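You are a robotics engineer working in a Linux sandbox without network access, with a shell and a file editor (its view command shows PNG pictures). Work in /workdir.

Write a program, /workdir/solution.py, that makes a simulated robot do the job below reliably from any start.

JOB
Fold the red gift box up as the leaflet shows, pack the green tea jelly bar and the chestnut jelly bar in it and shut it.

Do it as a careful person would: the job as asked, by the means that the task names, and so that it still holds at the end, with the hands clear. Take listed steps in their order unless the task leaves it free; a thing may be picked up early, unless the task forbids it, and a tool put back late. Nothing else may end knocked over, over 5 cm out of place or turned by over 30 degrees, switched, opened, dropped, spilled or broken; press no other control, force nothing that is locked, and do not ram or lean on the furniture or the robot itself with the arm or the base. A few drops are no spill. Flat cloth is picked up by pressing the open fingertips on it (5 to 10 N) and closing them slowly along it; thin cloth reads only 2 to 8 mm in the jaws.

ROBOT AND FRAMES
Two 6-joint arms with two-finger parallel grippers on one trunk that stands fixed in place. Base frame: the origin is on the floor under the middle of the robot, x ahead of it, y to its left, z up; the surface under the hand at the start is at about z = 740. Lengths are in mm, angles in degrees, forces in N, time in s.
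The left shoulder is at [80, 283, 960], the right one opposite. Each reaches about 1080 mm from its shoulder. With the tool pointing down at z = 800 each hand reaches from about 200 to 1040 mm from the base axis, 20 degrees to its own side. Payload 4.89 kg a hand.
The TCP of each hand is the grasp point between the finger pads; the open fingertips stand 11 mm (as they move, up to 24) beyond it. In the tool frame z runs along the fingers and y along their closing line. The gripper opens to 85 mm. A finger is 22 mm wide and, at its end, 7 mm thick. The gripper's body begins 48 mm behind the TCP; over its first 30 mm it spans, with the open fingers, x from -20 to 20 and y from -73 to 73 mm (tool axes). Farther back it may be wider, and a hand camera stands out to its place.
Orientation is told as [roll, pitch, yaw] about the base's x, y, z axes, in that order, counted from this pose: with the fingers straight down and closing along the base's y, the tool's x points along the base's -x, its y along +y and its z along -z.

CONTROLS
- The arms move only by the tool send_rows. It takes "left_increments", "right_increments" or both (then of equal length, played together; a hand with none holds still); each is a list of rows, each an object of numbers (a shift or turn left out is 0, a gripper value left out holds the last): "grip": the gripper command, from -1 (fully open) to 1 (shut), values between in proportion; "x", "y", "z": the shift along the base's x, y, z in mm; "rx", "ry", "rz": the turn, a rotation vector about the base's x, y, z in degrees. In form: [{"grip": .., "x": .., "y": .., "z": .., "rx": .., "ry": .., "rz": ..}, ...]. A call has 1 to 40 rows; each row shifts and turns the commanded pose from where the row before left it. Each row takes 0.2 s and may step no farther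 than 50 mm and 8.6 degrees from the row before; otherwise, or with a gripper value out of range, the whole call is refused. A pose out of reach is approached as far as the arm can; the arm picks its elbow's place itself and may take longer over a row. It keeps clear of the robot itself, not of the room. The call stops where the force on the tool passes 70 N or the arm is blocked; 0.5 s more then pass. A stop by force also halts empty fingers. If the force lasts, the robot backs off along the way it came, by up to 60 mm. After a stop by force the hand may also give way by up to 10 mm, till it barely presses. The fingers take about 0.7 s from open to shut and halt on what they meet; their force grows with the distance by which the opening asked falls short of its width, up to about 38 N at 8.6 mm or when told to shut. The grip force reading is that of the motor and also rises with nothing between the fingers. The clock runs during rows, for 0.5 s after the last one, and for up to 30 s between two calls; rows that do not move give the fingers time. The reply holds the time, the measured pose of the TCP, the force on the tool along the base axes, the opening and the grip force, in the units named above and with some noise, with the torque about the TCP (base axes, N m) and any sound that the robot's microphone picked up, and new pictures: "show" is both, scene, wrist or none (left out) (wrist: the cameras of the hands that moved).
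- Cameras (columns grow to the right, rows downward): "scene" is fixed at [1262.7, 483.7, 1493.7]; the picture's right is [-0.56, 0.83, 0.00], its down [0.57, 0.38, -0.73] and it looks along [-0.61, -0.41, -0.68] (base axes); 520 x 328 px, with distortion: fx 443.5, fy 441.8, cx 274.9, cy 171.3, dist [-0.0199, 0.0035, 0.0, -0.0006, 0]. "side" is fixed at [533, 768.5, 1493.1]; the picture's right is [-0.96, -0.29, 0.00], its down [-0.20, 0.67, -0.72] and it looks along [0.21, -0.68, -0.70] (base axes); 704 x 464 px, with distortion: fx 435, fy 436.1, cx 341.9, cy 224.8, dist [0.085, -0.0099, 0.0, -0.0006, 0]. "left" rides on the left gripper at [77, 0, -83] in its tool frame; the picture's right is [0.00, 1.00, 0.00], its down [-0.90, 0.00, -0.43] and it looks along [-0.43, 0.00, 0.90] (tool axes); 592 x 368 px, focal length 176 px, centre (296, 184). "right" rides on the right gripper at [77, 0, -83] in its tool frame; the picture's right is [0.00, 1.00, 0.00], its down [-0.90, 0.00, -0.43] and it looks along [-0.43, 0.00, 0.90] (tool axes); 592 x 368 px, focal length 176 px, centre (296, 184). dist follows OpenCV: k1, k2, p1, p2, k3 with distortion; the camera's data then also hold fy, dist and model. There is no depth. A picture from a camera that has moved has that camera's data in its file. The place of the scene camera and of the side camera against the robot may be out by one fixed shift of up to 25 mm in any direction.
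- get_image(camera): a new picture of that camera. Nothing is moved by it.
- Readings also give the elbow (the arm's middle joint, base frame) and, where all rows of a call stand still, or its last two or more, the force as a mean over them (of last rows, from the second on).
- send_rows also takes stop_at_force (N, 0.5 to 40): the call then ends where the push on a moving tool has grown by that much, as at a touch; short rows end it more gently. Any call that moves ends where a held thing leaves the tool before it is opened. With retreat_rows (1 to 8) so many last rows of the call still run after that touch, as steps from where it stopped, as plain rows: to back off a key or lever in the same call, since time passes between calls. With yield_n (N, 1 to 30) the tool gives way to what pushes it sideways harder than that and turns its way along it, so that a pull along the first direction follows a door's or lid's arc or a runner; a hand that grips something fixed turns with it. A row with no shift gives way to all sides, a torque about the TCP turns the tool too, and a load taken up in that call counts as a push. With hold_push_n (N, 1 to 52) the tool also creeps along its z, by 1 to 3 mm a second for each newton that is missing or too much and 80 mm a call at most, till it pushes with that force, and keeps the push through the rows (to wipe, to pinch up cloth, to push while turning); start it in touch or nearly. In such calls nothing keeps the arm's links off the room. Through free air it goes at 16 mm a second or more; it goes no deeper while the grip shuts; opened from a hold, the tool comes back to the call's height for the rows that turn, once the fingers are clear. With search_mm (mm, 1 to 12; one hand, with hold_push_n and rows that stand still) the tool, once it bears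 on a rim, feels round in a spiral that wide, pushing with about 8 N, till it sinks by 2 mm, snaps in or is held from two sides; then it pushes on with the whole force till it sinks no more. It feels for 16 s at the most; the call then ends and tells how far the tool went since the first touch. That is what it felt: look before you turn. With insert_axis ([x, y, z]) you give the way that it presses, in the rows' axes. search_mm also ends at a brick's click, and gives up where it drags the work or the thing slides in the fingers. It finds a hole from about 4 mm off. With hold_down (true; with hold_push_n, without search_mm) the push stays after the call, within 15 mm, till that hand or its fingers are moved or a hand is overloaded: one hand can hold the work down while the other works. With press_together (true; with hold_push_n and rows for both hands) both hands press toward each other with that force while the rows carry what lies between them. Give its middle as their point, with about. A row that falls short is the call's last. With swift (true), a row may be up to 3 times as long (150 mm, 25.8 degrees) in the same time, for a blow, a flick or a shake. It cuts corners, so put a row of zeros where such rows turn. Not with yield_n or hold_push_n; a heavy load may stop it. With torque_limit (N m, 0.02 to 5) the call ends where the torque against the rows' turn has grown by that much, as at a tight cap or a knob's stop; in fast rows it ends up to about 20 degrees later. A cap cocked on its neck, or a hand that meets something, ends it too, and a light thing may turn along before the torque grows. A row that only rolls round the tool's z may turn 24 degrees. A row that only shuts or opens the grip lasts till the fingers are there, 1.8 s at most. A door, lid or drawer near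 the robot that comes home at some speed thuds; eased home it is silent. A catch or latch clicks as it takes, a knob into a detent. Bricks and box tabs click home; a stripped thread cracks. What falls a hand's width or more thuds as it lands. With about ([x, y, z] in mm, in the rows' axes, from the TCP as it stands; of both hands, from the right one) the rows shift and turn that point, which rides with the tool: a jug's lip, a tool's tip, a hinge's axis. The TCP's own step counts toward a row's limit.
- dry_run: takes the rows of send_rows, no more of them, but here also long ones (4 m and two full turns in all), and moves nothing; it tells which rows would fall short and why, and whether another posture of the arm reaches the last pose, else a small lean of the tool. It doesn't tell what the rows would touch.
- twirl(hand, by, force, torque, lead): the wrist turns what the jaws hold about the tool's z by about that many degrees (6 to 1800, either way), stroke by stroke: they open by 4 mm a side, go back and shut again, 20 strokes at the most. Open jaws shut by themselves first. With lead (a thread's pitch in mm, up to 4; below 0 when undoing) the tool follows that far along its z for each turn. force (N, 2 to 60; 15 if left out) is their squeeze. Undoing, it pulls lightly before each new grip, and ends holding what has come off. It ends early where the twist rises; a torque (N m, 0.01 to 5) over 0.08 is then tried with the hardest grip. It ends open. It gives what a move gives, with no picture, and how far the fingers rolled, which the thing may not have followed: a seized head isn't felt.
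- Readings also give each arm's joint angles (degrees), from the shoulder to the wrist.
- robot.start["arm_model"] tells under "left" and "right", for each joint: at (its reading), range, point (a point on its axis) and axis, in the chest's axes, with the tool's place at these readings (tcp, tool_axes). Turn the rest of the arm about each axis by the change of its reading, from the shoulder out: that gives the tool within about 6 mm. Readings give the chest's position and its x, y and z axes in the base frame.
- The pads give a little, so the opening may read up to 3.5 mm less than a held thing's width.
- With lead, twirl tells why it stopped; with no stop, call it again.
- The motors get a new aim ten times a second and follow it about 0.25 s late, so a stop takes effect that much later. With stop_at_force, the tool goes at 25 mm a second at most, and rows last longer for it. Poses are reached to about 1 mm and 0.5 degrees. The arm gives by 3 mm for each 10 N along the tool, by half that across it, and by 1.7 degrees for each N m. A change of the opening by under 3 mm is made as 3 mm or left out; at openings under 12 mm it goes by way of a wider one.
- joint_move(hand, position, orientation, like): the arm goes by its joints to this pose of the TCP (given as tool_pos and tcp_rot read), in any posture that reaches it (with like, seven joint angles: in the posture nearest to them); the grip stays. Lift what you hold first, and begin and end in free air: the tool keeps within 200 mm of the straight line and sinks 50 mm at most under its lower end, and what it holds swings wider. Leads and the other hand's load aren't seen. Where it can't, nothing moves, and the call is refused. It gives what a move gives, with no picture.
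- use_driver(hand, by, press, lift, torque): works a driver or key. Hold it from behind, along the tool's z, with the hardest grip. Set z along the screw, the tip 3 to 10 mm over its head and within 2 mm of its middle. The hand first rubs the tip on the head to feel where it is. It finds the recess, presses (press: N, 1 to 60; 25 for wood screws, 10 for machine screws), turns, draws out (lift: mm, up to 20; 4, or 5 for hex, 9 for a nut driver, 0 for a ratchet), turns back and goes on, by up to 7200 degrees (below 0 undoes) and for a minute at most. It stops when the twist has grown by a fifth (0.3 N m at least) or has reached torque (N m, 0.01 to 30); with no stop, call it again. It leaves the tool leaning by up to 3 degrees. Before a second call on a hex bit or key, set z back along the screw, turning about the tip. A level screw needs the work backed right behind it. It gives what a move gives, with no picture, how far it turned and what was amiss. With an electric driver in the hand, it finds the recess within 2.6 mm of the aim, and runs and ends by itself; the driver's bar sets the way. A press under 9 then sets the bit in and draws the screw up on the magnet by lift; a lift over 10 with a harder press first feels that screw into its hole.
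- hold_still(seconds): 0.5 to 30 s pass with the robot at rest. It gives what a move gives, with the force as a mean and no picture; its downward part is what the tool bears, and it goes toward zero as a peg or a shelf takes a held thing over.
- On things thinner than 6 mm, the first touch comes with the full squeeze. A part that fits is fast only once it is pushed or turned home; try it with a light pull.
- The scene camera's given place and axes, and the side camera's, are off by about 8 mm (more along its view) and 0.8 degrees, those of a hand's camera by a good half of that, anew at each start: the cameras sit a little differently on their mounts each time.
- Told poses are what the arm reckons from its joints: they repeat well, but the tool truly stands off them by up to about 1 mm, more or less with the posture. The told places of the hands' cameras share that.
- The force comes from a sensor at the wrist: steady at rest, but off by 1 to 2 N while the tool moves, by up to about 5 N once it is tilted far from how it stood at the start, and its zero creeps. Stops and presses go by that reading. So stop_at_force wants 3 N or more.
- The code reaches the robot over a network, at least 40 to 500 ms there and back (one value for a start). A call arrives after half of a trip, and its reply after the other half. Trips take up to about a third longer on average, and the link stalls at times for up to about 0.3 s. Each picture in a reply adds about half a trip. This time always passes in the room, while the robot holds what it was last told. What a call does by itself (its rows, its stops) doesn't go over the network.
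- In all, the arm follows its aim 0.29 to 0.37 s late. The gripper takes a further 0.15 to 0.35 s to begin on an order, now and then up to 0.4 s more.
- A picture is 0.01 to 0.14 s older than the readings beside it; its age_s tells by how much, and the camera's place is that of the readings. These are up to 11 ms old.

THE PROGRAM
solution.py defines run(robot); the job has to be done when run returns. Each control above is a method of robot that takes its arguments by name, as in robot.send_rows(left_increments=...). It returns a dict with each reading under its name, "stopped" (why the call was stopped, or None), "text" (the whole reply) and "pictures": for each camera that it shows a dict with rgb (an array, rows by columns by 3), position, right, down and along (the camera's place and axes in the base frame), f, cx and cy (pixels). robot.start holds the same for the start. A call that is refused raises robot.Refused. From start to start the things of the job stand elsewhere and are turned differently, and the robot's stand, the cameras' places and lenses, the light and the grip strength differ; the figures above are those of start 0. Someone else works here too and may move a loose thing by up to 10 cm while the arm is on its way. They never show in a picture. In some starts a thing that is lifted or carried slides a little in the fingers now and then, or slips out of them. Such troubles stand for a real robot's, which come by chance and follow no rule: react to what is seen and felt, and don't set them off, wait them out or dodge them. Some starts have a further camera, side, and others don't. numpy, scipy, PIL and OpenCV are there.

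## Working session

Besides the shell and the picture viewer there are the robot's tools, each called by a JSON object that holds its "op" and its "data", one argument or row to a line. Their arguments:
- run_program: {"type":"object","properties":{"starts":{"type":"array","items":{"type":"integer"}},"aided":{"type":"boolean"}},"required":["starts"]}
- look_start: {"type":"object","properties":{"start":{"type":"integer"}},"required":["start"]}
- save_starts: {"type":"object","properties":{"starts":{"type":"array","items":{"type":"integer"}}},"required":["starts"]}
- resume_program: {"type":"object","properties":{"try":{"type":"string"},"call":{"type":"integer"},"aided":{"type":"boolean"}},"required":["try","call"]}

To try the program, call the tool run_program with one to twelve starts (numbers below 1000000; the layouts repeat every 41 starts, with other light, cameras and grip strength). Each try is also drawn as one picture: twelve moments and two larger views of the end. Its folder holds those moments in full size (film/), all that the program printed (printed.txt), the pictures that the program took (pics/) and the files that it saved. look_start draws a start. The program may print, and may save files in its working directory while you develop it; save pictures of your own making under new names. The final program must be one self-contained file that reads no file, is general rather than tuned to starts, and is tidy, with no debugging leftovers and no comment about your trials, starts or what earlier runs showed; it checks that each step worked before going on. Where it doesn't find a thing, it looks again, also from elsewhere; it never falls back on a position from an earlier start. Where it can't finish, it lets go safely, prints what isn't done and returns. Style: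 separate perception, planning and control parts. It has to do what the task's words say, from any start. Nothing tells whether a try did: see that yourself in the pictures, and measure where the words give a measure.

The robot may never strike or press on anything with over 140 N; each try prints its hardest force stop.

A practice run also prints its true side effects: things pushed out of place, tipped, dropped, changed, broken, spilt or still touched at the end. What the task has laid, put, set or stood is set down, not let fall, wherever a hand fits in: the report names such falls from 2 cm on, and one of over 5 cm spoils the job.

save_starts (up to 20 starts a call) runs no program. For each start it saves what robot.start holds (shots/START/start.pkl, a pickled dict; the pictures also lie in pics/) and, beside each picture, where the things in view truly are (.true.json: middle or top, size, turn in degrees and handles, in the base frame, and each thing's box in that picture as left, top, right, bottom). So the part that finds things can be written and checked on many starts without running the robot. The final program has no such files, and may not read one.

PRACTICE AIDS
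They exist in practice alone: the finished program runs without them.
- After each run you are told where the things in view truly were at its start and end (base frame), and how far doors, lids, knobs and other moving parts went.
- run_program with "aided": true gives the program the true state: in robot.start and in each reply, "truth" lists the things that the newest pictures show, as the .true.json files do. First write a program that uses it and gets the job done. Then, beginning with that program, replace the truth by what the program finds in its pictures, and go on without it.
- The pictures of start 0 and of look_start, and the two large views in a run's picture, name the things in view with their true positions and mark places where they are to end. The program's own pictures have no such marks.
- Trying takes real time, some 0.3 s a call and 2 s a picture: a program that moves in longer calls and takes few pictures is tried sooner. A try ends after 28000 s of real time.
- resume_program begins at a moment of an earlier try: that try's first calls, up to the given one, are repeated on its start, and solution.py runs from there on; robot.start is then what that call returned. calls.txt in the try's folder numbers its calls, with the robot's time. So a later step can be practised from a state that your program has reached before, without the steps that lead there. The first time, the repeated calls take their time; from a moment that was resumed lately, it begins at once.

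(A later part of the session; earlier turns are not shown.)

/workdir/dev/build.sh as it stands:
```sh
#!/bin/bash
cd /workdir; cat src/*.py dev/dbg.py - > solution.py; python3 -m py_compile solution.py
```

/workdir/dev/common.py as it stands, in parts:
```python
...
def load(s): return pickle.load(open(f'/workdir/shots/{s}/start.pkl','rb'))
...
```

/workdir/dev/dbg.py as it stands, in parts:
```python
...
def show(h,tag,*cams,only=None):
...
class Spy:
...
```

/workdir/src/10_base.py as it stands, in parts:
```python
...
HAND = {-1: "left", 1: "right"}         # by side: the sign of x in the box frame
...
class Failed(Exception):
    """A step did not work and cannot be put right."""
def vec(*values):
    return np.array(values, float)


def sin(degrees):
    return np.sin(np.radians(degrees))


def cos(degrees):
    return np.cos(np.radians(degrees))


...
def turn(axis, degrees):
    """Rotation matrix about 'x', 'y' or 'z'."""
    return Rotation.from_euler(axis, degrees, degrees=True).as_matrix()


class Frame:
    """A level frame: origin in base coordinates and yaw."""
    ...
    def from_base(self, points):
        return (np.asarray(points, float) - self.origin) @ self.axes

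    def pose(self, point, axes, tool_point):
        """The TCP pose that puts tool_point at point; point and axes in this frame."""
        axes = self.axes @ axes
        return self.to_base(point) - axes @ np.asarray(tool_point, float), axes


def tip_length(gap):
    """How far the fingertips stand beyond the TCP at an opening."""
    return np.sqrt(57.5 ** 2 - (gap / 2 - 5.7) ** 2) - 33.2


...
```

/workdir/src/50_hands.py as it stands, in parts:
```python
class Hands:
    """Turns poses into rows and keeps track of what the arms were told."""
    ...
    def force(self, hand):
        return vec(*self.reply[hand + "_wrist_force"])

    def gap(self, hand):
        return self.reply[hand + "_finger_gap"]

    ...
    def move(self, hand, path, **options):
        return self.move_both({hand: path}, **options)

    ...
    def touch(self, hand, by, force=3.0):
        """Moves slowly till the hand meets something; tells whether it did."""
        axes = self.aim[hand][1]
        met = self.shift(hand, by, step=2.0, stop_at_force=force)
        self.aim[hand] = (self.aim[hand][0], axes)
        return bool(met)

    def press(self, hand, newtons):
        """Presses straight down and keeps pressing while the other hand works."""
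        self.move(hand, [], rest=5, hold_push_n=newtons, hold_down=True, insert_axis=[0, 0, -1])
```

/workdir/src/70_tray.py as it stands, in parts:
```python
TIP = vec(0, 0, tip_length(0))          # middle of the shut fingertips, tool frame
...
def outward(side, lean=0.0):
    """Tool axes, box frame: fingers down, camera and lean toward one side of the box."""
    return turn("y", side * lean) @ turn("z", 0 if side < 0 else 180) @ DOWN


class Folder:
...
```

```bash
cd /workdir; cat runs/011_start8/printed.txt; cat dev/lib0.py; ls runs/011_start8/pics runs/011_start8/film
```

```text
flick 0.1 [0.9 0.2 0.2] [0.3 0.5 0.2]
   top [ 0.2  0.4 -0.3]
side LS=1 [569.0, -60.0, 741.0] -92.0 
earb LS=1 [569.0, -60.0, 741.0] -92.0 
earf LS=1 [569.0, -60.0, 741.0] -92.0 
flick -0.1 [ 0.1 -1.2 -0. ] [-0.2 -0.8 -0.4]
   top [-0.2 -0.1  0. ]
side RF=-5 RB=-5 LS=1 RS=73 [570.0, -58.0, 741.0] -91.0 
earb LF=1 RF=-5 RB=6 RS=73 LW=1 [549.0, -26.0, 741.0] -90.0 
earf LF=1 RB=4 LS=1 RS=73 IW=1 LW=1 [552.0, -25.0, 741.0] -90.0 
flick -0.3 [ 0.5 -0.1  0.1] [-0.2 -0.2 -0.2]
   top [-0.2 -0.1 -0.3]
front LF=1 RB=4 LS=1 RS=73 IW=1 LW=1 [552.0, -26.0, 741.0] -90.0 
import numpy as np, cv2, pickle
from scipy.spatial.transform import Rotation as Rot
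np.set_printoptions(suppress=True,precision=1,linewidth=200)
R0=np.diag([-1.,1.,-1.])
def rot(axis,deg):
    a=np.asarray(axis,float); return Rot.from_rotvec(a/np.linalg.norm(a)*np.radians(deg)).as_matrix()
def Rx(d): return rot([1,0,0],d)
def Ry(d): return rot([0,1,0],d)
def Rz(d): return rot([0,0,1],d)
def V(*a): return np.array(a,float)
SH={'left front ear':'LF','right front ear':'RF','left back ear':'LB','right back ear':'RB','left side':'LS','right side':'RS','front wall':'FW','wall top':'WT','inner wall':'IW','back wall':'BW','lid':'LID','lid flap':'FL','left lid wing':'LW','right lid wing':'RW'}
class Bot:
    def __init__(s,robot):
        s.r=robot; s.last=robot.start; s.cmd={h:s.pose(h) for h in ('left','right')}; s.T={}; s.take(robot.start)
    def take(s,r):
        t=r.get('truth') or []
        if isinstance(t,dict): t=t.get('things',[])
        for x in t: s.T[x['name']]=x
        return t
    def pose(s,h):
        return np.array(s.last[h+'_tool_pos'],float), Rot.from_euler('xyz',s.last[h+'_tcp_rot'],degrees=True).as_matrix()@R0
    def rows(s,h,wps,v=40,w=8,grip=None):
        p,R=s.cmd[h]; out=[]
        for q,Q in wps:
            q=np.array(q,float); rv=Rot.from_matrix(Q@R.T).as_rotvec(degrees=True)
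            n=int(max(1,np.ceil(np.linalg.norm(q-p)/v),np.ceil(np.linalg.norm(rv)/w)))
            for i in range(n):
                d=(q-p)/n; r=rv/n
                row=dict(x=d[0],y=d[1],z=d[2],rx=r[0],ry=r[1],rz=r[2])
                if grip is not None: row['grip']=grip
                out.append({k:float(x) for k,x in row.items()})
            p,R=q,Q
        s.cmd[h]=(p,R); return out
    def go(s,h,*wps,v=40,w=8,grip=None,still=0,**kw):
        rows=s.rows(h,wps,v,w,grip)+[{'x':0.}]*still
        for i in range(0,len(rows),40):
            s.last=s.r.send_rows(**{h+'_increments':rows[i:i+40]},**kw)
            if s.last['stopped']:
                s.quiet or print("STOP",s.last["stopped"][:70]); s.cmd[h]=s.pose(h); break
        s.report(h)
        return s.last
    def by(s,h,d,**kw):
        p,R=s.cmd[h]; return s.go(h,(p+np.array(d),R),**kw)
    quiet=False
    def report(s,h):
        if s.quiet: return
        p,R=s.pose(h)
        snd=[l for l in s.last['text'].split('\n') if 'sound' in l or 'short' in l or 'hear' in l]
        print(h[0],p,'err',p-s.cmd[h][0],'F',s.last[h+'_wrist_force'],'gap',s.last[h+'_finger_gap'],*snd)
    def pic(s,c,name=None):
        r=s.r.get_image(camera=c); p=r['pictures'][c]
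        t=s.take(r)
        print('   ',c,' '.join(f"{SH[x['name'][13:]]}={x['now']:.0f}" for x in t if 'now' in x),[(x['centre'],x['yaw'],x['tilt']) for x in t if x['name']=='red gift box'])
        if name: pickle.dump((p,s.last['text']),open(name+'.pkl','wb'))
        return p
def frame(z,y):
    z=np.array(z,float); z/=np.linalg.norm(z); y=np.array(y,float); y=y-z*(y@z); y/=np.linalg.norm(y)
    return np.stack([np.cross(y,z),y,z],1)
runs/011_start8/film:
00_0s.png
01_7s.png
02_19s.png
03_25s.png
04_31s.png
05_43s.png
06_49s.png
07_61s.png
08_67s.png
09_73s.png
10_82s.png
11_82s.png

runs/011_start8/pics:
000_left.json
000_left.png
000_right.json
000_right.png
000_scene.json
000_scene.png
000_side.json
000_side.png
015_side.json
015_side.png
018_side.json
018_side.png
021_side.json
021_side.png
037_side.json
037_side.png
040_side.json
040_side.png
043_side.json
043_side.png
050_side.json
050_side.png
051_scene.json
051_scene.png
```

View /workdir/runs/011_start8/film.png

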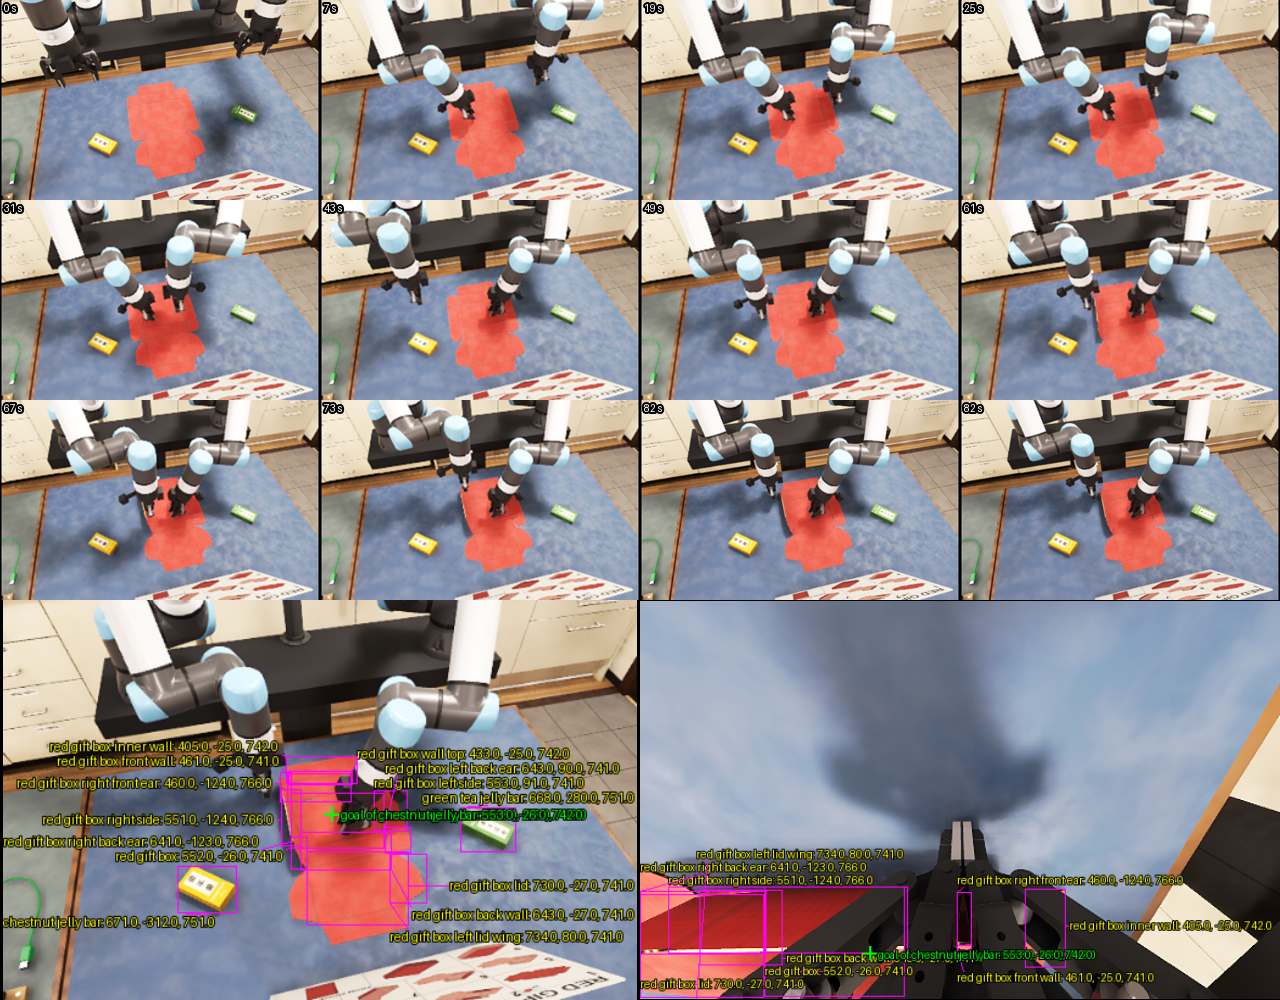

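```bash
cd /workdir; cat runs/011_start8/calls.txt | sed -n 20,32p; dev/build.sh <<'E'
def run(robot):
    h=Hands(Spy(robot)); box=Frame([570,-58,740],-91.4); f=Folder(h,box)
    side,end=1,1
    def spot(angle, z):
        along, normal = vec(-side * sin(angle), end * cos(angle), 0), vec(side * cos(angle), end * sin(angle), 0)
        reach = 11 * abs(normal[0]) + 13 * abs(normal[1]) + 0.75
        return box.pose(vec(side * 91, end * 62.25, z) + 34 * along + reach * normal, outward(side, 0), TIP)
    h.move('right',[box.pose((side * 150, end * 95, z), outward(side), TIP) for z in (85, 28)])
    show(h,'pre',only='RS RB RF')
    for a in (-15,0,15,30,45,60,75):
        h.move('right',[spot(a,28)])
        print(a,h.force('right'),h.force('left'),end=' ') if False else print(a,h.force('right'),h.force('left'))
        show(h,f'a{a}',only='RS RB RF')
    show(h,'end','scene','left','right',only='RS RB RF')
E
```

```text
20 46.6 s send_rows
21 48.6 s send_rows
22 49.8 s send_rows
23 51.6 s send_rows
24 54.4 s send_rows
25 55.6 s send_rows
26 61.0 s send_rows
27 61.1 s get_image
28 66.6 s send_rows
29 66.7 s get_image
30 72.6 s send_rows
31 72.7 s get_image
32 74.8 s send_rows
```

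{"op": "resume_program", "data": {
  "try": "011_start8",
  "call": 27,
  "aided": true
}}

```text
start 8: the program ran to its end; ended at 72 s after 19 calls; force stops 0; side effects: gift box is still touched; gift box right back ear is still touched; picture: runs/012_start8/film.png
truly, at the start (base frame, mm): red gift box middle [569.0, -59.0, 741.0], turned -92.0 degrees; green tea jelly bar middle [668.0, 280.0, 751.0], turned -47.0 degrees; red gift box inside top [570.0, -59.0, 742.0], turned -92.0 degrees; chestnut jelly bar middle [671.0, -312.0, 751.0], turned 141.0 degrees; red gift box right back ear middle [655.0, -179.0, 741.0], turned to 0.0 degrees (shut 90.0, open 0.0); red gift box right side middle [565.0, -176.0, 741.0], turned to -0.0 degrees (shut 90.0, open 0.0); red gift box left side middle [572.0, 58.0, 741.0], turned to -0.0 degrees (shut 90.0, open 0.0); red gift box left back ear middle [662.0, 55.0, 741.0], turned to 0.0 degrees (shut 90.0, open 0.0); red gift box right lid wing middle [746.0, -172.0, 741.0], turned to 0.0 degrees (shut 90.0, open 0.0); red gift box left front ear middle [481.0, 60.0, 741.0], turned to -0.0 degrees (shut 90.0, open 0.0); red gift box right front ear middle [474.0, -173.0, 741.0], turned to -0.0 degrees (shut 90.0, open 0.0); red gift box left lid wing middle [753.0, 42.0, 741.0], turned to 0.0 degrees (shut 90.0, open 0.0); red gift box back wall middle [659.0, -62.0, 741.0], turned to -0.0 degrees (shut 90.0, open 0.0); red gift box lid middle [746.0, -65.0, 741.0], turned to 0.0 degrees (shut 90.0, open 0.0); red gift box front wall middle [478.0, -57.0, 741.0], turned to -0.0 degrees (shut 90.0, open 0.0); red gift box wall top middle [450.0, -56.0, 741.0], turned to -0.0 degrees (shut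 90.0, open 0.0)
truly, at the end (base frame, mm): red gift box middle [565.0, -53.0, 745.0], turned -90.0 degrees; green tea jelly bar middle [668.0, 280.0, 751.0], turned -47.0 degrees; red gift box inside top [566.0, -53.0, 746.0], turned -90.0 degrees; chestnut jelly bar middle [671.0, -312.0, 751.0], turned 141.0 degrees; red gift box right back ear middle [651.0, -121.0, 766.0], turned to 23.4 degrees (shut 90.0, open 0.0); red gift box back wall middle [655.0, -53.0, 745.0], turned to -13.3 degrees (shut 90.0, open 0.0); red gift box left side middle [566.0, 64.0, 746.0], turned to 1.2 degrees (shut 90.0, open 0.0); red gift box right side middle [563.0, -130.0, 767.0], turned to 123.2 degrees (shut 90.0, open 0.0); red gift box left back ear middle [655.0, 63.0, 752.0], turned to 0.1 degrees (shut 90.0, open 0.0); red gift box right lid wing middle [745.0, -161.0, 741.0], turned to 0.6 degrees (shut 90.0, open 0.0); red gift box lid middle [742.0, -54.0, 741.0], turned to 9.5 degrees (shut 90.0, open 0.0); red gift box front wall middle [474.0, -53.0, 741.0], turned to 3.9 degrees (shut 90.0, open 0.0); red gift box left front ear middle [474.0, 64.0, 742.0], turned to 3.7 degrees (shut 90.0, open 0.0); red gift box wall top middle [446.0, -52.0, 741.0], turned to 0.1 degrees (shut 90.0, open 0.0); red gift box right front ear middle [472.0, -132.0, 762.0], turned to -5.3 degrees (shut 90.0, open 0.0); red gift box left lid wing middle [746.0, 53.0, 741.0], turned to 0.6 degrees (shut 90.0, open 0.0)
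truly, parts that move: red gift box right back ear turns from 90 (shut) to 0 (open) degrees: 0 at the start, -5.1 to 23.4 on the way, 23.4 at the end; red gift box right side turns from 90 (shut) to 0 (open) degrees: -0 at the start, -0 to 123.7 on the way, 123.2 at the end; red gift box left side turns from 90 (shut) to 0 (open) degrees: -0 at the start, -0 to 1.3 on the way, 1.2 at the end; red gift box left back ear turns from 90 (shut) to 0 (open) degrees: 0 at the start, 0 to 0.1 on the way, 0.1 at the end; red gift box right lid wing turns from 90 (shut) to 0 (open) degrees: 0 at the start, 0 to 0.6 on the way, 0.6 at the end; red gift box left front ear turns from 90 (shut) to 0 (open) degrees: -0 at the start, -0 to 3.7 on the way, 3.7 at the end; red gift box right front ear turns from 90 (shut) to 0 (open) degrees: -0 at the start, -5.3 to -0 on the way, -5.3 at the end; red gift box left lid wing turns from 90 (shut) to 0 (open) degrees: 0 at the start, 0 to 0.6 on the way, 0.6 at the end
pre RB=-5 RS=73 [570.0, -58.0, 741.0] -91.0 
-15 [ 0.2 -0.4  0.2] [-0.2  4.3 15.3]
a-15 RS=78 [570.0, -59.0, 741.0] -91.0 
0 [-0.3 -0.5 -0.3] [-0.1  4.5 15.4]
a0 RB=3 RS=90 [570.0, -59.0, 741.0] -91.0 
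15 [-0.2 -0.6 -0.2] [-0.3  4.5 15.5]
a15 RB=13 RS=90 [570.0, -59.0, 741.0] -91.0 
30 [-0.4 -3.8  0. ] [-0.5  4.4 15.4]
a30 RB=20 RS=94 [570.0, -59.0, 741.0] -91.0 
45 [  1.2 -10.1   1.6] [-0.5  5.2 19.4]
a45 RF=-5 RB=20 RS=106 [571.0, -59.0, 742.0] -91.0 1
60 [  6.3 -13.   -0.3] [-0.6  7.4 18.2]
a60 RF=-5 RB=22 RS=118 [569.0, -57.0, 744.0] -91.0 3
75 [  3.7 -11.6  14.5] [-1.7  9.  20.3]
a75 RF=-5 RB=23 RS=123 [565.0, -53.0, 745.0] -90.0 4
end RF=-5 RB=23 RS=123 [565.0, -53.0, 745.0] -90.0 4
```

```bash
cd /workdir; cat > src/70_tray.py <<'E'


UP = vec(0, 0, 1)
TIP = vec(0, 0, tip_length(0))          # middle of the shut fingertips, tool frame


def tool_axes(camera, up=UP):
    """Tool axes with the fingers against `up` and the camera toward `camera`."""
    z = -np.asarray(up, float) / np.linalg.norm(up)
    x = camera - z * (camera @ z)
    x = x / np.linalg.norm(x)
    return np.stack([x, np.cross(z, x), z], 1)


def outward(side, lean=0.0):
    """Tool axes, box frame: fingers down, camera and lean toward one side of the box."""
    return tool_axes(vec(side, 0, 0), vec(side * sin(lean), 0, cos(lean)))


class Folder:
    def __init__(self, hands, box):
        self.hands, self.box = hands, box

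    def hold(self, side, x, y, lean=20, gap=24, newtons=24):
        hand, axes, tip = HAND[side], outward(side, lean), vec(0, 0, tip_length(gap))
        self.hands.move(hand, [self.box.pose((x, y, z), axes, tip) + (gap,) for z in (110, 10)])
        if not self.hands.touch(hand, vec(0, 0, -14), 4):
            raise Failed("no touch")
        self.hands.press(hand, newtons)

    def let_go(self, side, x=230, y=0):
        hand = HAND[side]
        here, axes = self.hands.pose(hand)
        self.hands.aim[hand] = (here, axes)
        self.hands.move(hand, [(here + (0, 0, 110), axes),
                               self.box.pose((side * x, y, 130), outward(side), TIP) + (0,)])

    def flick(self, hand, axes, lead, edge, out, depth, preload=3.3):
        hands, box = self.hands, self.box
        at = lambda p: box.pose(p, axes, lead)
        where = lambda: box.from_base(hands.pose(hand)[0] + hands.pose(hand)[1] @ lead)
        arc = lambda a: depth * ((cos(a) - 1) * out + sin(a) * UP)
        hands.move(hand, [at(edge + 5 * out + z * UP) + (0,) for z in (100, 5)], rest=1)
        if not hands.touch(hand, vec(0, 0, -10), 3):
            raise Failed("no table")
        z = where()[2]
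        if not hands.touch(hand, box.axes @ (-12 * out) + (0, 0, -0.3), 4):
            raise Failed("no edge")
        print('flick', z.round(1), where() - edge, hands.force(hand))
        met = edge + out * ((where() - edge) @ out) + z * UP
        hands.move(hand, [at(met - preload * out)] * 3 + [at(met - preload * out + arc(a)) for a in (3, 9, 16, 23, 28)], rest=1)
        print('   top', hands.force(hand), box.from_base(hands.pose(hand)[0] + hands.pose(hand)[1] @ lead) - met - arc(28))
        hands.move(hand, [at(met + 8 * out + arc(28)), at(met + 8 * out + UP)])
        return met

    def raise_panel(self, side, edge, out, depth, peak, camera=None):
        hand = HAND[side]
        camera = out if camera is None else camera
        axes, lead = tool_axes(camera), TIP - vec(11, 0, 0) * (camera @ out)
        met = self.flick(hand, axes, lead, edge, out, depth)
        arc = lambda a, r: (r * cos(a) - depth) * out + r * sin(a) * UP
        path = [met - 1.8 * out + 0.8 * UP] * 2
        path += [met + arc(a, depth - 2.0) - 5 * UP for a in (8, 12, 17, 23, 30, 37, 45)]
        path += [met + arc(60, depth - 8) - 3 * UP, met + arc(75, depth - 11)]
        path += [met + arc(a, depth - 8) + UP for a in np.arange(90, peak, 15)] + [met + arc(peak, depth - 7) + UP] * 3
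        path += [met + arc(a, depth - 7) + 2 * UP for a in np.arange(peak - 20, 80, -20)] + [met + arc(80, depth - 7) + 20 * UP + 20 * out]
        self.hands.move(hand, [self.box.pose(p, axes, lead) for p in path])

    def fold_side(self, side, peak=152):
        self.raise_panel(side, vec(side * 143, 0, 0), vec(side, 0, 0), 52, peak)

    def fold_ear(self, side, end, peak=150, stand=80):
        """end: -1 front, 1 back."""
        up, inward = vec(side * cos(stand), 0, sin(stand)), vec(-side * sin(stand), 0, cos(stand))
        hinge = vec(side * 91, end * 62.25, 0.75)

        def fork(angle, height, gap):
            along = vec(0, end * cos(angle), 0) + inward * sin(angle)
            return self.box.pose(hinge + height * up + 42 * along, tool_axes(-along, up), TIP) + (gap,)
        hand = HAND[side]
        self.hands.move(hand, [fork(0, 85, 36), fork(0, 28, 36), fork(0, 28, 5), fork(0, 28, 5)])
        self.hands.move(hand, [fork(a, 28, 5) for a in list(np.arange(8, peak, 8)) + [peak] * 2])
        print('ear', self.hands.force(hand), self.hands.gap(hand))
        show(self.hands, 'peak')
        self.hands.move(hand, [fork(a, 28, 5) for a in np.arange(peak - 8, 84, -8)] + [fork(85, 28, 20), fork(85, 85, 20)])
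E
dev/build.sh <<'E'
def run(robot):
    h=Hands(Spy(robot)); box=Frame([569,-59,740],-91.8); f=Folder(h,box)
    for s in (-1,1):
        h.move(HAND[s],[box.pose((s*230,0,130),outward(s),TIP)+(0,)])
        f.hold(-s,-s*38,18)
        f.fold_side(s); show(h,'side')
        f.fold_ear(s,1); show(h,'earb')
        f.fold_ear(s,-1); show(h,'earf')
        if s<0: f.let_go(-s)
E
```

```text
(no output)
```

{"op": "run_program", "data": {
  "starts": [8],
  "aided": true
}}

```text
start 8: the program ran to its end; ended at 102 s after 43 calls; force stops 0; side effects: gift box is still touched; picture: runs/013_start8/film.png
truly, at the start (base frame, mm): red gift box middle [569.0, -59.0, 741.0], turned -92.0 degrees; green tea jelly bar middle [668.0, 280.0, 751.0], turned -47.0 degrees; red gift box inside top [570.0, -59.0, 742.0], turned -92.0 degrees; chestnut jelly bar middle [671.0, -312.0, 751.0], turned 141.0 degrees; red gift box right back ear middle [655.0, -179.0, 741.0], turned to 0.0 degrees (shut 90.0, open 0.0); red gift box right side middle [565.0, -176.0, 741.0], turned to -0.0 degrees (shut 90.0, open 0.0); red gift box left side middle [572.0, 58.0, 741.0], turned to -0.0 degrees (shut 90.0, open 0.0); red gift box left back ear middle [662.0, 55.0, 741.0], turned to 0.0 degrees (shut 90.0, open 0.0); red gift box right lid wing middle [746.0, -172.0, 741.0], turned to 0.0 degrees (shut 90.0, open 0.0); red gift box left front ear middle [481.0, 60.0, 741.0], turned to -0.0 degrees (shut 90.0, open 0.0); red gift box right front ear middle [474.0, -173.0, 741.0], turned to -0.0 degrees (shut 90.0, open 0.0); red gift box left lid wing middle [753.0, 42.0, 741.0], turned to 0.0 degrees (shut 90.0, open 0.0); red gift box back wall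 middle [659.0, -62.0, 741.0], turned to -0.0 degrees (shut 90.0, open 0.0); red gift box lid middle [746.0, -65.0, 741.0], turned to 0.0 degrees (shut 90.0, open 0.0); red gift box front wall middle [478.0, -57.0, 741.0], turned to -0.0 degrees (shut 90.0, open 0.0); red gift box wall top middle [450.0, -56.0, 741.0], turned to -0.0 degrees (shut 90.0, open 0.0)
truly, at the end (base frame, mm): red gift box middle [569.0, -60.0, 741.0], turned -93.0 degrees; green tea jelly bar middle [668.0, 280.0, 751.0], turned -47.0 degrees; red gift box inside top [571.0, -60.0, 742.0], turned -93.0 degrees; chestnut jelly bar middle [671.0, -312.0, 751.0], turned 141.0 degrees; red gift box left side middle [574.0, 38.0, 766.0], turned to 73.4 degrees (shut 90.0, open 0.0); red gift box left back ear middle [641.0, 9.0, 773.0], turned to 76.2 degrees (shut 90.0, open 0.0); red gift box right front ear middle [498.0, -127.0, 774.0], turned to 78.5 degrees (shut 90.0, open 0.0); red gift box back wall middle [660.0, -64.0, 741.0], turned to 0.1 degrees (shut 90.0, open 0.0); red gift box left front ear middle [503.0, 14.0, 774.0], turned to 75.5 degrees (shut 90.0, open 0.0); red gift box right side middle [565.0, -158.0, 766.0], turned to 74.3 degrees (shut 90.0, open 0.0); red gift box front wall middle [479.0, -56.0, 741.0], turned to 0.1 degrees (shut 90.0, open 0.0); red gift box right back ear middle [635.0, -135.0, 773.0], turned to 75.8 degrees (shut 90.0, open 0.0); red gift box wall top middle [450.0, -55.0, 741.0], turned to -0.0 degrees (shut 90.0, open 0.0); red gift box inner wall middle [423.0, -54.0, 741.0], turned to -0.0 degrees (shut 90.0, open 0.0); red gift box lid middle [747.0, -68.0, 741.0], turned to -0.1 degrees (shut 90.0, open 0.0); red gift box left lid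 wing middle [755.0, 39.0, 741.0], turned to 0.1 degrees (shut 90.0, open 0.0)
truly, parts that move: red gift box right back ear turns from 90 (shut) to 0 (open) degrees: 0 at the start, -5.7 to 145.9 on the way, 75.8 at the end; red gift box right side turns from 90 (shut) to 0 (open) degrees: -0 at the start, -0 to 77.7 on the way, 74.3 at the end; red gift box left side turns from 90 (shut) to 0 (open) degrees: -0 at the start, -0 to 75.9 on the way, 73.4 at the end; red gift box left back ear turns from 90 (shut) to 0 (open) degrees: 0 at the start, -5.6 to 145.7 on the way, 76.2 at the end; red gift box right lid wing turns from 90 (shut) to 0 (open) degrees: 0 at the start, 0 to 0 on the way, 0 at the end; red gift box left front ear turns from 90 (shut) to 0 (open) degrees: -0 at the start, -5.6 to 145.4 on the way, 75.5 at the end; red gift box right front ear turns from 90 (shut) to 0 (open) degrees: -0 at the start, -5.7 to 147.5 on the way, 78.5 at the end; red gift box left lid wing turns from 90 (shut) to 0 (open) degrees: 0 at the start, 0 to 0.1 on the way, 0.1 at the end
flick 0.0 [ 0.3 -0.1  0.4] [0.  1.5 0. ]
   top [ 0.6 10.4  3.1] [0.5 0.2 0.1]
side LF=-6 LB=-6 LS=73 [569.0, -60.0, 741.0] -92.0 
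ear [ 0.3 -0.5  0.2] 6.1
peak LF=-6 LB=146 LS=74 [569.0, -60.0, 741.0] -92.0 
earb LB=76 LS=73 [569.0, -60.0, 741.0] -92.0 
ear [-1.  -0.2  0.3] 6.1
peak LF=145 LB=76 LS=75 [569.0, -60.0, 741.0] -92.0 
earf LF=76 LB=76 LS=73 [569.0, -60.0, 741.0] -92.0 
  ! 22 stopped in row 3 (right hand): the held thing left the tool; the commanded pose is now the measured one
flick -0.2 [ 0.6 -0.2 -0. ] [ 0.5 -1.5  0. ]
   top [-1.3 -9.2  2.6] [-0.4  0.2  0.2]
side LF=76 RF=-6 LB=76 RB=-6 LS=73 RS=74 [570.0, -60.0, 741.0] -92.0 
ear [0.3 0.1 0.3] 6.1
peak LF=76 RF=-6 LB=76 RB=146 LS=73 RS=74 [570.0, -60.0, 741.0] -92.0 
earb LF=76 LB=76 RB=76 LS=73 RS=72 [570.0, -60.0, 741.0] -92.0 
ear [-0.5 -0.1  0.2] 3.1
peak LF=76 RF=148 LB=76 RB=76 LS=73 RS=78 [569.0, -60.0, 741.0] -93.0 
earf LF=76 RF=78 LB=76 RB=76 LS=73 RS=74 [569.0, -60.0, 741.0] -93.0
```

```bash
cd /workdir; tail -3 runs/013_start8/calls.txt; python3 - <<'E'
import re
s=open('src/70_tray.py').read()
s=s.replace("def flick(self, hand, axes, lead, edge, out, depth, preload=3.3):","def flick(self, hand, axes, lead, edge, out, depth, preload=3.3, top=30):")
s=s.replace("for a in (3, 9, 16, 23, 28)]","for a in (3, 9, *np.linspace(16, top, int(top / 7) - 1))]").replace("arc(28)","arc(top)")
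s+='''
    def front_point(self, wall, inner, r):
        """A point r down the inner wall, for angles of the front wall and the inner wall to the table."""
        ray = lambda a: vec(0, -cos(a), sin(a))
        return vec(0, -64.5, 0.75) + 52 * ray(wall) + 5 * ray((wall + inner) / 2) + r * ray(inner)

    def fold_front(self, side=1, x=22, gap=56):
        hands, box, hand = self.hands, self.box, HAND[side]
        front = vec(0, -1, 0)
        self.flick(hand, tool_axes(front), TIP - (11, 0, 0), vec(side * 10, -172, 0), front, 107.5, 4.0, 42)
        show(hands, 'flicked')
        finger = vec(0, -side * (gap / 2 + 3.5), tip_length(gap))
        at = lambda p, twist=0: box.pose(p + (side * x, 0, 0), turn("z", side * twist) @ tool_axes(front), finger) + (gap,)
        hands.move(hand, [at(vec(0, -190, 3))], rest=2)
        hands.move(hand, [at(self.front_point(w, i, 50.5) + (0, -11, -14)) for w, i in ((9, 20), (15, 32), (25, 48), (37, 65), (50, 82))])
        show(hands, 'up1')
        hands.move(hand, [at(self.front_point(w, i, 37) + (0, -11, 0)) for w, i in ((65, 100), (80, 115), (90, 130))])
        show(hands, 'up2')
        hands.move(hand, [at(self.front_point(90, 130, 37) + (0, -11 + 6 * t / 90, 0), t) for t in (30, 60, 90)])
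        show(hands, 'twisted')
        for i in (150, 165, 180, 200):
            hands.move(hand, [at(self.front_point(90, i, 37) + (0, 3.5 * cos(min(180, 2 * i - 180) - 180) if i < 190 else 3.5, 0.75), 90)])
            print(hands.force(hand))
            show(hands, f'over{i}')
'''
open('src/70_tray.py','w').write(s)
E
dev/build.sh <<'E'
def run(robot):
    h=Hands(Spy(robot)); box=Frame([569.5,-60,740],-92.4); f=Folder(h,box)
    f.fold_front(); show(h,'end','scene','left','right')
E
```

```text
41 98.1 s get_image
42 102.1 s send_rows
43 102.2 s get_image
```

{"op": "resume_program", "data": {
  "try": "013_start8",
  "call": 53,
  "aided": true
}}

```text
refused: call: 1 to 43 in that try
```

{"op": "resume_program", "data": {
  "try": "013_start8",
  "call": 43,
  "aided": true
}}

```text
start 8: the program ran to its end; ended at 128 s after 24 calls; force stops 0; side effects: gift box is still touched; picture: runs/014_start8/film.png
truly, at the start (base frame, mm): red gift box middle [569.0, -59.0, 741.0], turned -92.0 degrees; green tea jelly bar middle [668.0, 280.0, 751.0], turned -47.0 degrees; red gift box inside top [570.0, -59.0, 742.0], turned -92.0 degrees; chestnut jelly bar middle [671.0, -312.0, 751.0], turned 141.0 degrees; red gift box right back ear middle [655.0, -179.0, 741.0], turned to 0.0 degrees (shut 90.0, open 0.0); red gift box right side middle [565.0, -176.0, 741.0], turned to -0.0 degrees (shut 90.0, open 0.0); red gift box left side middle [572.0, 58.0, 741.0], turned to -0.0 degrees (shut 90.0, open 0.0); red gift box left back ear middle [662.0, 55.0, 741.0], turned to 0.0 degrees (shut 90.0, open 0.0); red gift box right lid wing middle [746.0, -172.0, 741.0], turned to 0.0 degrees (shut 90.0, open 0.0); red gift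 box left front ear middle [481.0, 60.0, 741.0], turned to -0.0 degrees (shut 90.0, open 0.0); red gift box right front ear middle [474.0, -173.0, 741.0], turned to -0.0 degrees (shut 90.0, open 0.0); red gift box left lid wing middle [753.0, 42.0, 741.0], turned to 0.0 degrees (shut 90.0, open 0.0); red gift box back wall middle [659.0, -62.0, 741.0], turned to -0.0 degrees (shut 90.0, open 0.0); red gift box lid middle [746.0, -65.0, 741.0], turned to 0.0 degrees (shut 90.0, open 0.0); red gift box front wall middle [478.0, -57.0, 741.0], turned to -0.0 degrees (shut 90.0, open 0.0); red gift box wall top middle [450.0, -56.0, 741.0], turned to -0.0 degrees (shut 90.0, open 0.0)
truly, at the end (base frame, mm): red gift box middle [570.0, -60.0, 741.0], turned -93.0 degrees; green tea jelly bar middle [668.0, 280.0, 751.0], turned -47.0 degrees; red gift box inside top [571.0, -60.0, 742.0], turned -93.0 degrees; chestnut jelly bar middle [671.0, -312.0, 751.0], turned 141.0 degrees; red gift box left side middle [574.0, 38.0, 766.0], turned to 73.4 degrees (shut 90.0, open 0.0); red gift box left back ear middle [642.0, 9.0, 773.0], turned to 76.2 degrees (shut 90.0, open 0.0); red gift box right front ear middle [499.0, -127.0, 774.0], turned to 78.5 degrees (shut 90.0, open 0.0); red gift box front wall middle [479.0, -56.0, 741.0], turned to 0.3 degrees (shut 90.0, open 0.0); red gift box back wall middle [661.0, -64.0, 741.0], turned to 0.2 degrees (shut 90.0, open 0.0); red gift box left front ear middle [504.0, 14.0, 774.0], turned to 75.5 degrees (shut 90.0, open 0.0); red gift box wall top middle [451.0, -55.0, 741.0], turned to -0.3 degrees (shut 90.0, open 0.0); red gift box right side middle [566.0, -158.0, 766.0], turned to 74.3 degrees (shut 90.0, open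 0.0); red gift box inner wall middle [423.0, -54.0, 741.0], turned to -0.2 degrees (shut 90.0, open 0.0); red gift box right back ear middle [636.0, -135.0, 773.0], turned to 75.8 degrees (shut 90.0, open 0.0); red gift box lid middle [747.0, -68.0, 741.0], turned to -0.1 degrees (shut 90.0, open 0.0); red gift box left lid wing middle [756.0, 39.0, 741.0], turned to 0.1 degrees (shut 90.0, open 0.0)
truly, parts that move: red gift box right back ear turns from 90 (shut) to 0 (open) degrees: 0 at the start, -5.7 to 145.9 on the way, 75.8 at the end; red gift box right side turns from 90 (shut) to 0 (open) degrees: -0 at the start, -0 to 77.7 on the way, 74.3 at the end; red gift box left side turns from 90 (shut) to 0 (open) degrees: -0 at the start, -0 to 75.9 on the way, 73.4 at the end; red gift box left back ear turns from 90 (shut) to 0 (open) degrees: 0 at the start, -5.6 to 145.7 on the way, 76.2 at the end; red gift box right lid wing turns from 90 (shut) to 0 (open) degrees: 0 at the start, 0 to 0 on the way, 0 at the end; red gift box left front ear turns from 90 (shut) to 0 (open) degrees: -0 at the start, -5.6 to 145.4 on the way, 75.5 at the end; red gift box right front ear turns from 90 (shut) to 0 (open) degrees: -0 at the start, -5.7 to 147.5 on the way, 78.5 at the end; red gift box left lid wing turns from 90 (shut) to 0 (open) degrees: 0 at the start, 0 to 0.1 on the way, 0.1 at the end
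flick -0.3 [ 0.4 -2.  -0.1] [ 0.  -0.1  0.2]
   top [-0.1 -0.1 -0.3] [ 0.6  4.  -0.3]
flicked LF=76 RF=78 LB=76 RB=76 LS=73 RS=74 [570.0, -60.0, 741.0] -93.0 
up1 LF=76 RF=78 LB=76 RB=76 LS=73 RS=74 [570.0, -60.0, 741.0] -93.0 
up2 LF=76 RF=78 LB=76 RB=76 LS=73 RS=74 [570.0, -60.0, 741.0] -93.0 
twisted LF=76 RF=78 LB=76 RB=76 LS=73 RS=74 [570.0, -60.0, 741.0] -93.0 
[ 0.   0.3 -0.1]
over150 LF=76 RF=78 LB=76 RB=76 LS=73 RS=74 [570.0, -60.0, 741.0] -93.0 
[-0.3  0.3 -0.1]
over165 LF=76 RF=78 LB=76 RB=76 LS=73 RS=74 [570.0, -60.0, 741.0] -93.0 
[-0.2 -0.1  0.4]
over180 LF=76 RF=78 LB=76 RB=76 LS=73 RS=74 [570.0, -60.0, 741.0] -93.0 
[ 0.2 -0.6 -0.2]
over200 LF=76 RF=78 LB=76 RB=76 LS=73 RS=74 [570.0, -60.0, 741.0] -93.0 
end LF=76 RF=78 LB=76 RB=76 LS=73 RS=74 [570.0, -60.0, 741.0] -93.0
```

```bash
cd /workdir; head -8 runs/014_start8/log.txt | cut -c1-200; sed -n 5,10p runs/013_start8/log.txt | cut -c1-160; python3 - <<'E'
import pickle,cv2,glob
ims=[]
for f in sorted(glob.glob('runs/014_start8/p*.pkl')):
    p,tag,seen,poses=pickle.load(open(f,'rb'))
    if 'flicked' in f:
        for x in seen:
            if 'wall' in x['name'] or x['name']=='red gift box': print(x)
E
```

```text
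1 t=106.3 (l F[-3.1, 0.5, 24.3]) r[16] [381.0, -62.3, 768.4] F[0.2, 0.0, 0.3] g0.0 
2 t=107.9 (l F[-3.1, 0.4, 23.9]) r[5] [380.9, -62.5, 763.7] F[-0.3, -0.3, -0.1] g0.0 stopped in row 5 (right hand): the force on the tool changed by as much as was asked; the commanded pose now lies o
3 t=109.4 (l F[-2.9, 0.8, 23.8]) r[7] [384.2, -62.6, 763.9] F[0.0, -0.1, 0.2] g0.0 stopped in row 4 (right hand): the force on the tool changed by as much as was asked; the commanded pose now lies on 
4 t=112.4 (l F[-2.6, 0.7, 23.9]) r[11] [415.8, -64.1, 835.3] F[-0.1, -0.1, -0.3] g0.0 
5 t=113.8 (l F[-2.4, 0.4, 24.0]) r[3] [376.0, -62.1, 764.6] F[-0.3, -0.2, 0.2] g0.0 
6 get_image {'camera': 'side'}
7 t=115.4 (l F[-2.5, 0.5, 24.1]) r[3] [379.7, -42.5, 762.4] F[-0.2, -0.2, 0.0] g56.1 
8 t=117.2 (l F[-2.4, 0.3, 23.3]) r[5] [451.2, -45.6, 840.7] F[-0.4, 0.1, -0.1] g56.1 
5 t=12.1 l[6] [574.0, 99.3, 769.7] F[-0.1, 0.3, 0.3] g0.0 (r F[-4.5, -0.4, 23.1]) 
6 t=13.8 l[5] [573.5, 99.2, 764.0] F[0.0, 0.2, 0.5] g0.0 (r F[-3.8, -0.7, 23.3]) stopped in row 5 (left hand): the force on the tool changed by as much as was a
7 t=15.6 l[7] [573.8, 94.7, 764.4] F[0.0, 1.5, 0.0] g0.0 (r F[-4.1, -0.6, 23.1]) stopped in row 6 (left hand): the force on the tool changed by as much as was a
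8 t=18.2 l[9] [573.8, 87.9, 788.6] F[0.6, 10.4, 3.1] g0.0 (r F[-3.7, -1.8, 22.7]) 
9 t=19.4 l[2] [573.9, 102.3, 765.1] F[0.0, 0.3, 0.4] g0.0 (r F[-3.8, -2.1, 22.8]) 
10 t=24.8 l[23] [572.5, 70.5, 827.9] F[-0.2, -0.1, 0.1] g0.0 (r F[-3.3, -1.9, 23.5]) 
{'name': 'red gift box', 'centre': [570.0, -60.0, 741.0], 'size': [182.0, 129.0, 2.0], 'yaw': -93.0, 'tilt': 0, 'foot_top_z': [740.0, 742.0]}
{'name': 'red gift box inner wall', 'centre': [423.0, -54.0, 741.0], 'handles': [[405.0, -53.0, 741.0]], 'moves': 'turns', 'axis': [0.04, 1.0, 0.0], 'pivot': [448.0, -55.0, 741.0], 'now': -0.2, 'shut_open': [90.0, 0.0]}
{'name': 'red gift box wall top', 'centre': [451.0, -55.0, 741.0], 'moves': 'turns', 'axis': [0.04, 1.0, 0.0], 'pivot': [453.0, -55.0, 741.0], 'now': -0.3, 'shut_open': [90.0, 0.0]}
{'name': 'red gift box back wall', 'centre': [660.0, -64.0, 741.0], 'moves': 'turns', 'axis': [-0.04, -1.0, 0.0], 'pivot': [634.0, -63.0, 741.0], 'now': 0.2, 'shut_open': [90.0, 0.0]}
{'name': 'red gift box front wall', 'centre': [479.0, -56.0, 741.0], 'moves': 'turns', 'axis': [0.04, 1.0, 0.0], 'pivot': [505.0, -57.0, 741.0], 'now': 0.3, 'shut_open': [90.0, 0.0]}
```

View /workdir/runs/014_start8/film.png

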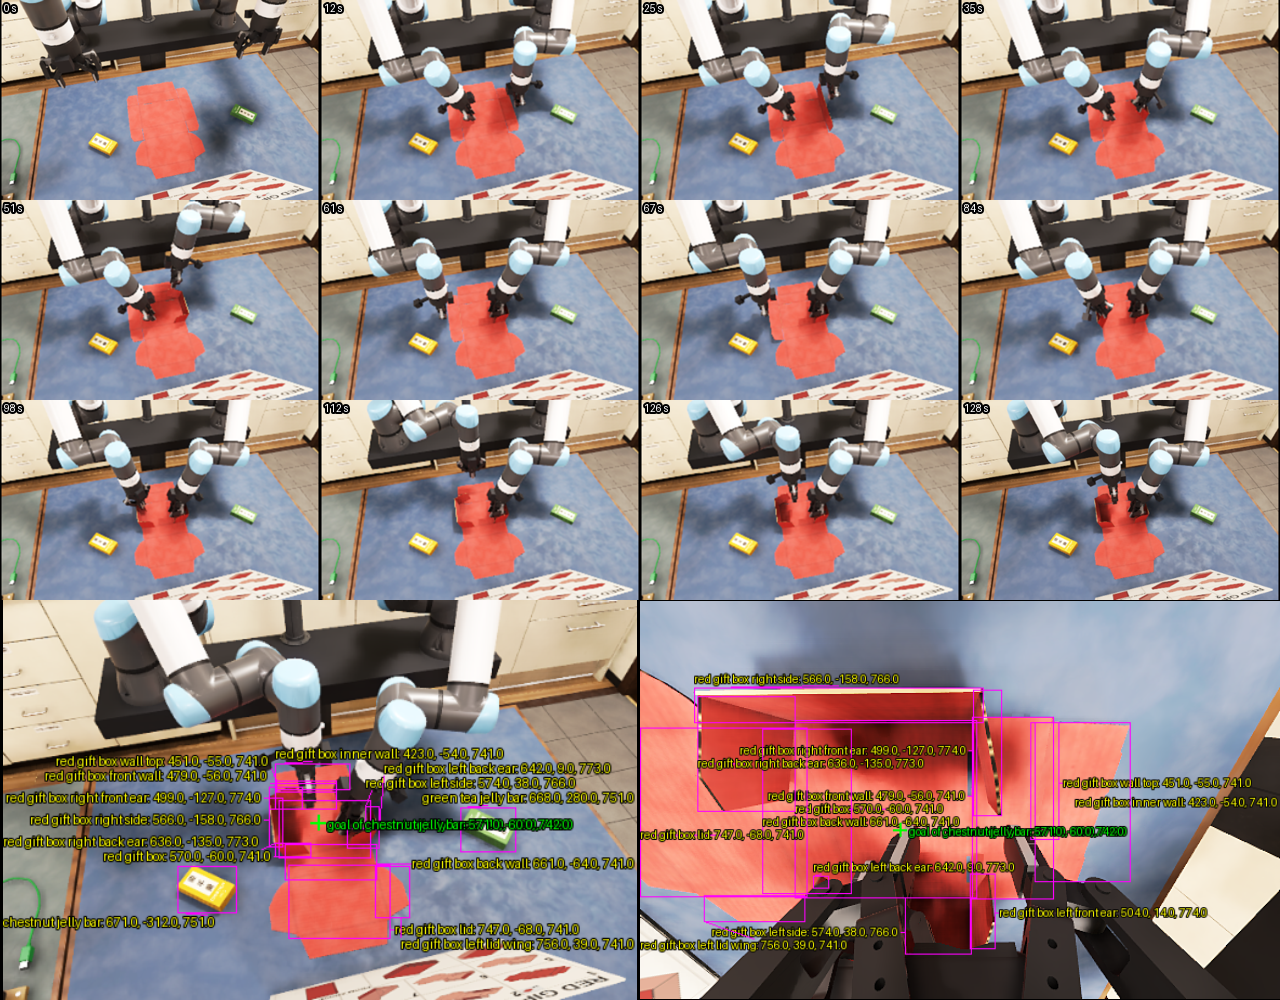

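```bash
cd /workdir; dev/build.sh <<'E'
def run(robot):
    h=Hands(Spy(robot)); box=Frame([569.5,-60,740],-92.4); f=Folder(h,box)
    axes=tool_axes(vec(0,-1,0)); lead=TIP-(11,0,0)
    at=lambda y,z: box.pose((10,y,z),axes,lead)
    where=lambda: box.from_base(h.pose('right')[0] + h.pose('right')[1] @ lead)
    for y,z in ((-175,0),(-173,0),(-172,0),(-171,0),(-170,0),(-169,0),(-168,0),(-168,2),(-168,5),(-167.5,10),(-166,20),(-163,32)):
        h.move('right',[at(y,z)],rest=2)
        print(y,z,where(),h.force('right'),end=' ') 
        show(h,'s',only='FW WT IW')
E
```

```text
(no output)
```

{"op": "resume_program", "data": {
  "try": "014_start8",
  "call": 45,
  "aided": true
}}

```text
start 8: the program ran to its end; ended at 127 s after 24 calls; force stops 0; side effects: gift box is still touched; picture: runs/015_start8/film.png
truly, at the start (base frame, mm): red gift box middle [569.0, -59.0, 741.0], turned -92.0 degrees; green tea jelly bar middle [668.0, 280.0, 751.0], turned -47.0 degrees; red gift box inside top [570.0, -59.0, 742.0], turned -92.0 degrees; chestnut jelly bar middle [671.0, -312.0, 751.0], turned 141.0 degrees; red gift box right back ear middle [655.0, -179.0, 741.0], turned to 0.0 degrees (shut 90.0, open 0.0); red gift box right side middle [565.0, -176.0, 741.0], turned to -0.0 degrees (shut 90.0, open 0.0); red gift box left side middle [572.0, 58.0, 741.0], turned to -0.0 degrees (shut 90.0, open 0.0); red gift box left back ear middle [662.0, 55.0, 741.0], turned to 0.0 degrees (shut 90.0, open 0.0); red gift box right lid wing middle [746.0, -172.0, 741.0], turned to 0.0 degrees (shut 90.0, open 0.0); red gift box left front ear middle [481.0, 60.0, 741.0], turned to -0.0 degrees (shut 90.0, open 0.0); red gift box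 right front ear middle [474.0, -173.0, 741.0], turned to -0.0 degrees (shut 90.0, open 0.0); red gift box left lid wing middle [753.0, 42.0, 741.0], turned to 0.0 degrees (shut 90.0, open 0.0); red gift box back wall middle [659.0, -62.0, 741.0], turned to -0.0 degrees (shut 90.0, open 0.0); red gift box lid middle [746.0, -65.0, 741.0], turned to 0.0 degrees (shut 90.0, open 0.0); red gift box front wall middle [478.0, -57.0, 741.0], turned to -0.0 degrees (shut 90.0, open 0.0); red gift box wall top middle [450.0, -56.0, 741.0], turned to -0.0 degrees (shut 90.0, open 0.0)
truly, at the end (base frame, mm): red gift box middle [572.0, -60.0, 741.0], turned -92.0 degrees; green tea jelly bar middle [668.0, 280.0, 751.0], turned -47.0 degrees; red gift box inside top [573.0, -60.0, 742.0], turned -92.0 degrees; chestnut jelly bar middle [671.0, -312.0, 751.0], turned 141.0 degrees; red gift box left side middle [576.0, 38.0, 766.0], turned to 73.4 degrees (shut 90.0, open 0.0); red gift box left back ear middle [643.0, 10.0, 773.0], turned to 76.2 degrees (shut 90.0, open 0.0); red gift box inner wall middle [425.0, -54.0, 741.0], turned to 0.0 degrees (shut 90.0, open 0.0); red gift box wall top middle [453.0, -55.0, 741.0], turned to -0.1 degrees (shut 90.0, open 0.0); red gift box left front ear middle [505.0, 14.0, 774.0], turned to 75.5 degrees (shut 90.0, open 0.0); red gift box back wall middle [662.0, -64.0, 741.0], turned to 0.2 degrees (shut 90.0, open 0.0); red gift box front wall middle [481.0, -56.0, 741.0], turned to 0.2 degrees (shut 90.0, open 0.0); red gift box right front ear middle [501.0, -128.0, 774.0], turned to 78.5 degrees (shut 90.0, open 0.0); red gift box right back ear middle [638.0, -135.0, 773.0], turned to 75.8 degrees (shut 90.0, open 0.0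); red gift box right side middle [568.0, -158.0, 766.0], turned to 74.3 degrees (shut 90.0, open 0.0); red gift box lid middle [749.0, -67.0, 741.0], turned to -0.1 degrees (shut 90.0, open 0.0); red gift box left lid wing middle [757.0, 40.0, 741.0], turned to 0.1 degrees (shut 90.0, open 0.0)
truly, parts that move: red gift box right back ear turns from 90 (shut) to 0 (open) degrees: 0 at the start, 0 to 75.8 on the way, 75.8 at the end; red gift box right side turns from 90 (shut) to 0 (open) degrees: -0 at the start, -0 to 74.3 on the way, 74.3 at the end; red gift box left side turns from 90 (shut) to 0 (open) degrees: -0 at the start, -0 to 73.4 on the way, 73.4 at the end; red gift box left back ear turns from 90 (shut) to 0 (open) degrees: 0 at the start, 0 to 76.2 on the way, 76.2 at the end; red gift box right lid wing turns from 90 (shut) to 0 (open) degrees: 0 at the start, 0 to 0 on the way, 0 at the end; red gift box left front ear turns from 90 (shut) to 0 (open) degrees: -0 at the start, -0 to 75.5 on the way, 75.5 at the end; red gift box right front ear turns from 90 (shut) to 0 (open) degrees: -0 at the start, -0 to 78.5 on the way, 78.5 at the end; red gift box left lid wing turns from 90 (shut) to 0 (open) degrees: 0 at the start, 0 to 0.1 on the way, 0.1 at the end
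-175 0 [  10.  -174.7   -0. ] [-0.1  0.2  0.2] s  [570.0, -60.0, 741.0] -93.0 
-173 0 [  10.4 -172.5   -0. ] [-0.3  0.   0.8] s  [570.0, -60.0, 741.0] -93.0 
-172 0 [  10. -172.   -0.] [-2.2 -0.5 -0.4] s  [570.0, -60.0, 741.0] -93.0 
-171 0 [  10.1 -171.7    0. ] [-5.   0.6 -0.4] s  [570.0, -60.0, 741.0] -92.0 
-170 0 [  10.3 -171.6    0. ] [-4.6 -0.2 -0.3] s  [570.0, -60.0, 741.0] -92.0 
-169 0 [  10.1 -171.3   -0.3] [-7.6 -1.1  0.3] s  [570.0, -60.0, 741.0] -92.0 
-168 0 [  10.4 -170.5   -0.2] [-9.7 -0.8  1.3] s  [571.0, -60.0, 741.0] -92.0 
-168 2 [  10.5 -170.1    1.4] [-7.7 -0.4  0. ] s  [571.0, -60.0, 741.0] -92.0 
-168 5 [  10.3 -170.     3.6] [-6.9 -1.1 -0.3] s FW=2 [571.0, -60.0, 741.0] -92.0 
-167.5 10 [  10.5 -169.5    9.2] [-6.7 -1.1  0.2] s FW=2 WT=3 IW=3 [571.0, -60.0, 741.0] -92.0 
-166 20 [  10.4 -167.5   19.3] [-5.8 -0.6  0.3] s FW=4 WT=6 IW=6 [572.0, -60.0, 741.0] -92.0 
-163 32 [  10.3 -162.5   32. ] [-0.1 -0.2 -0.4] s  [572.0, -60.0, 741.0] -92.0
```

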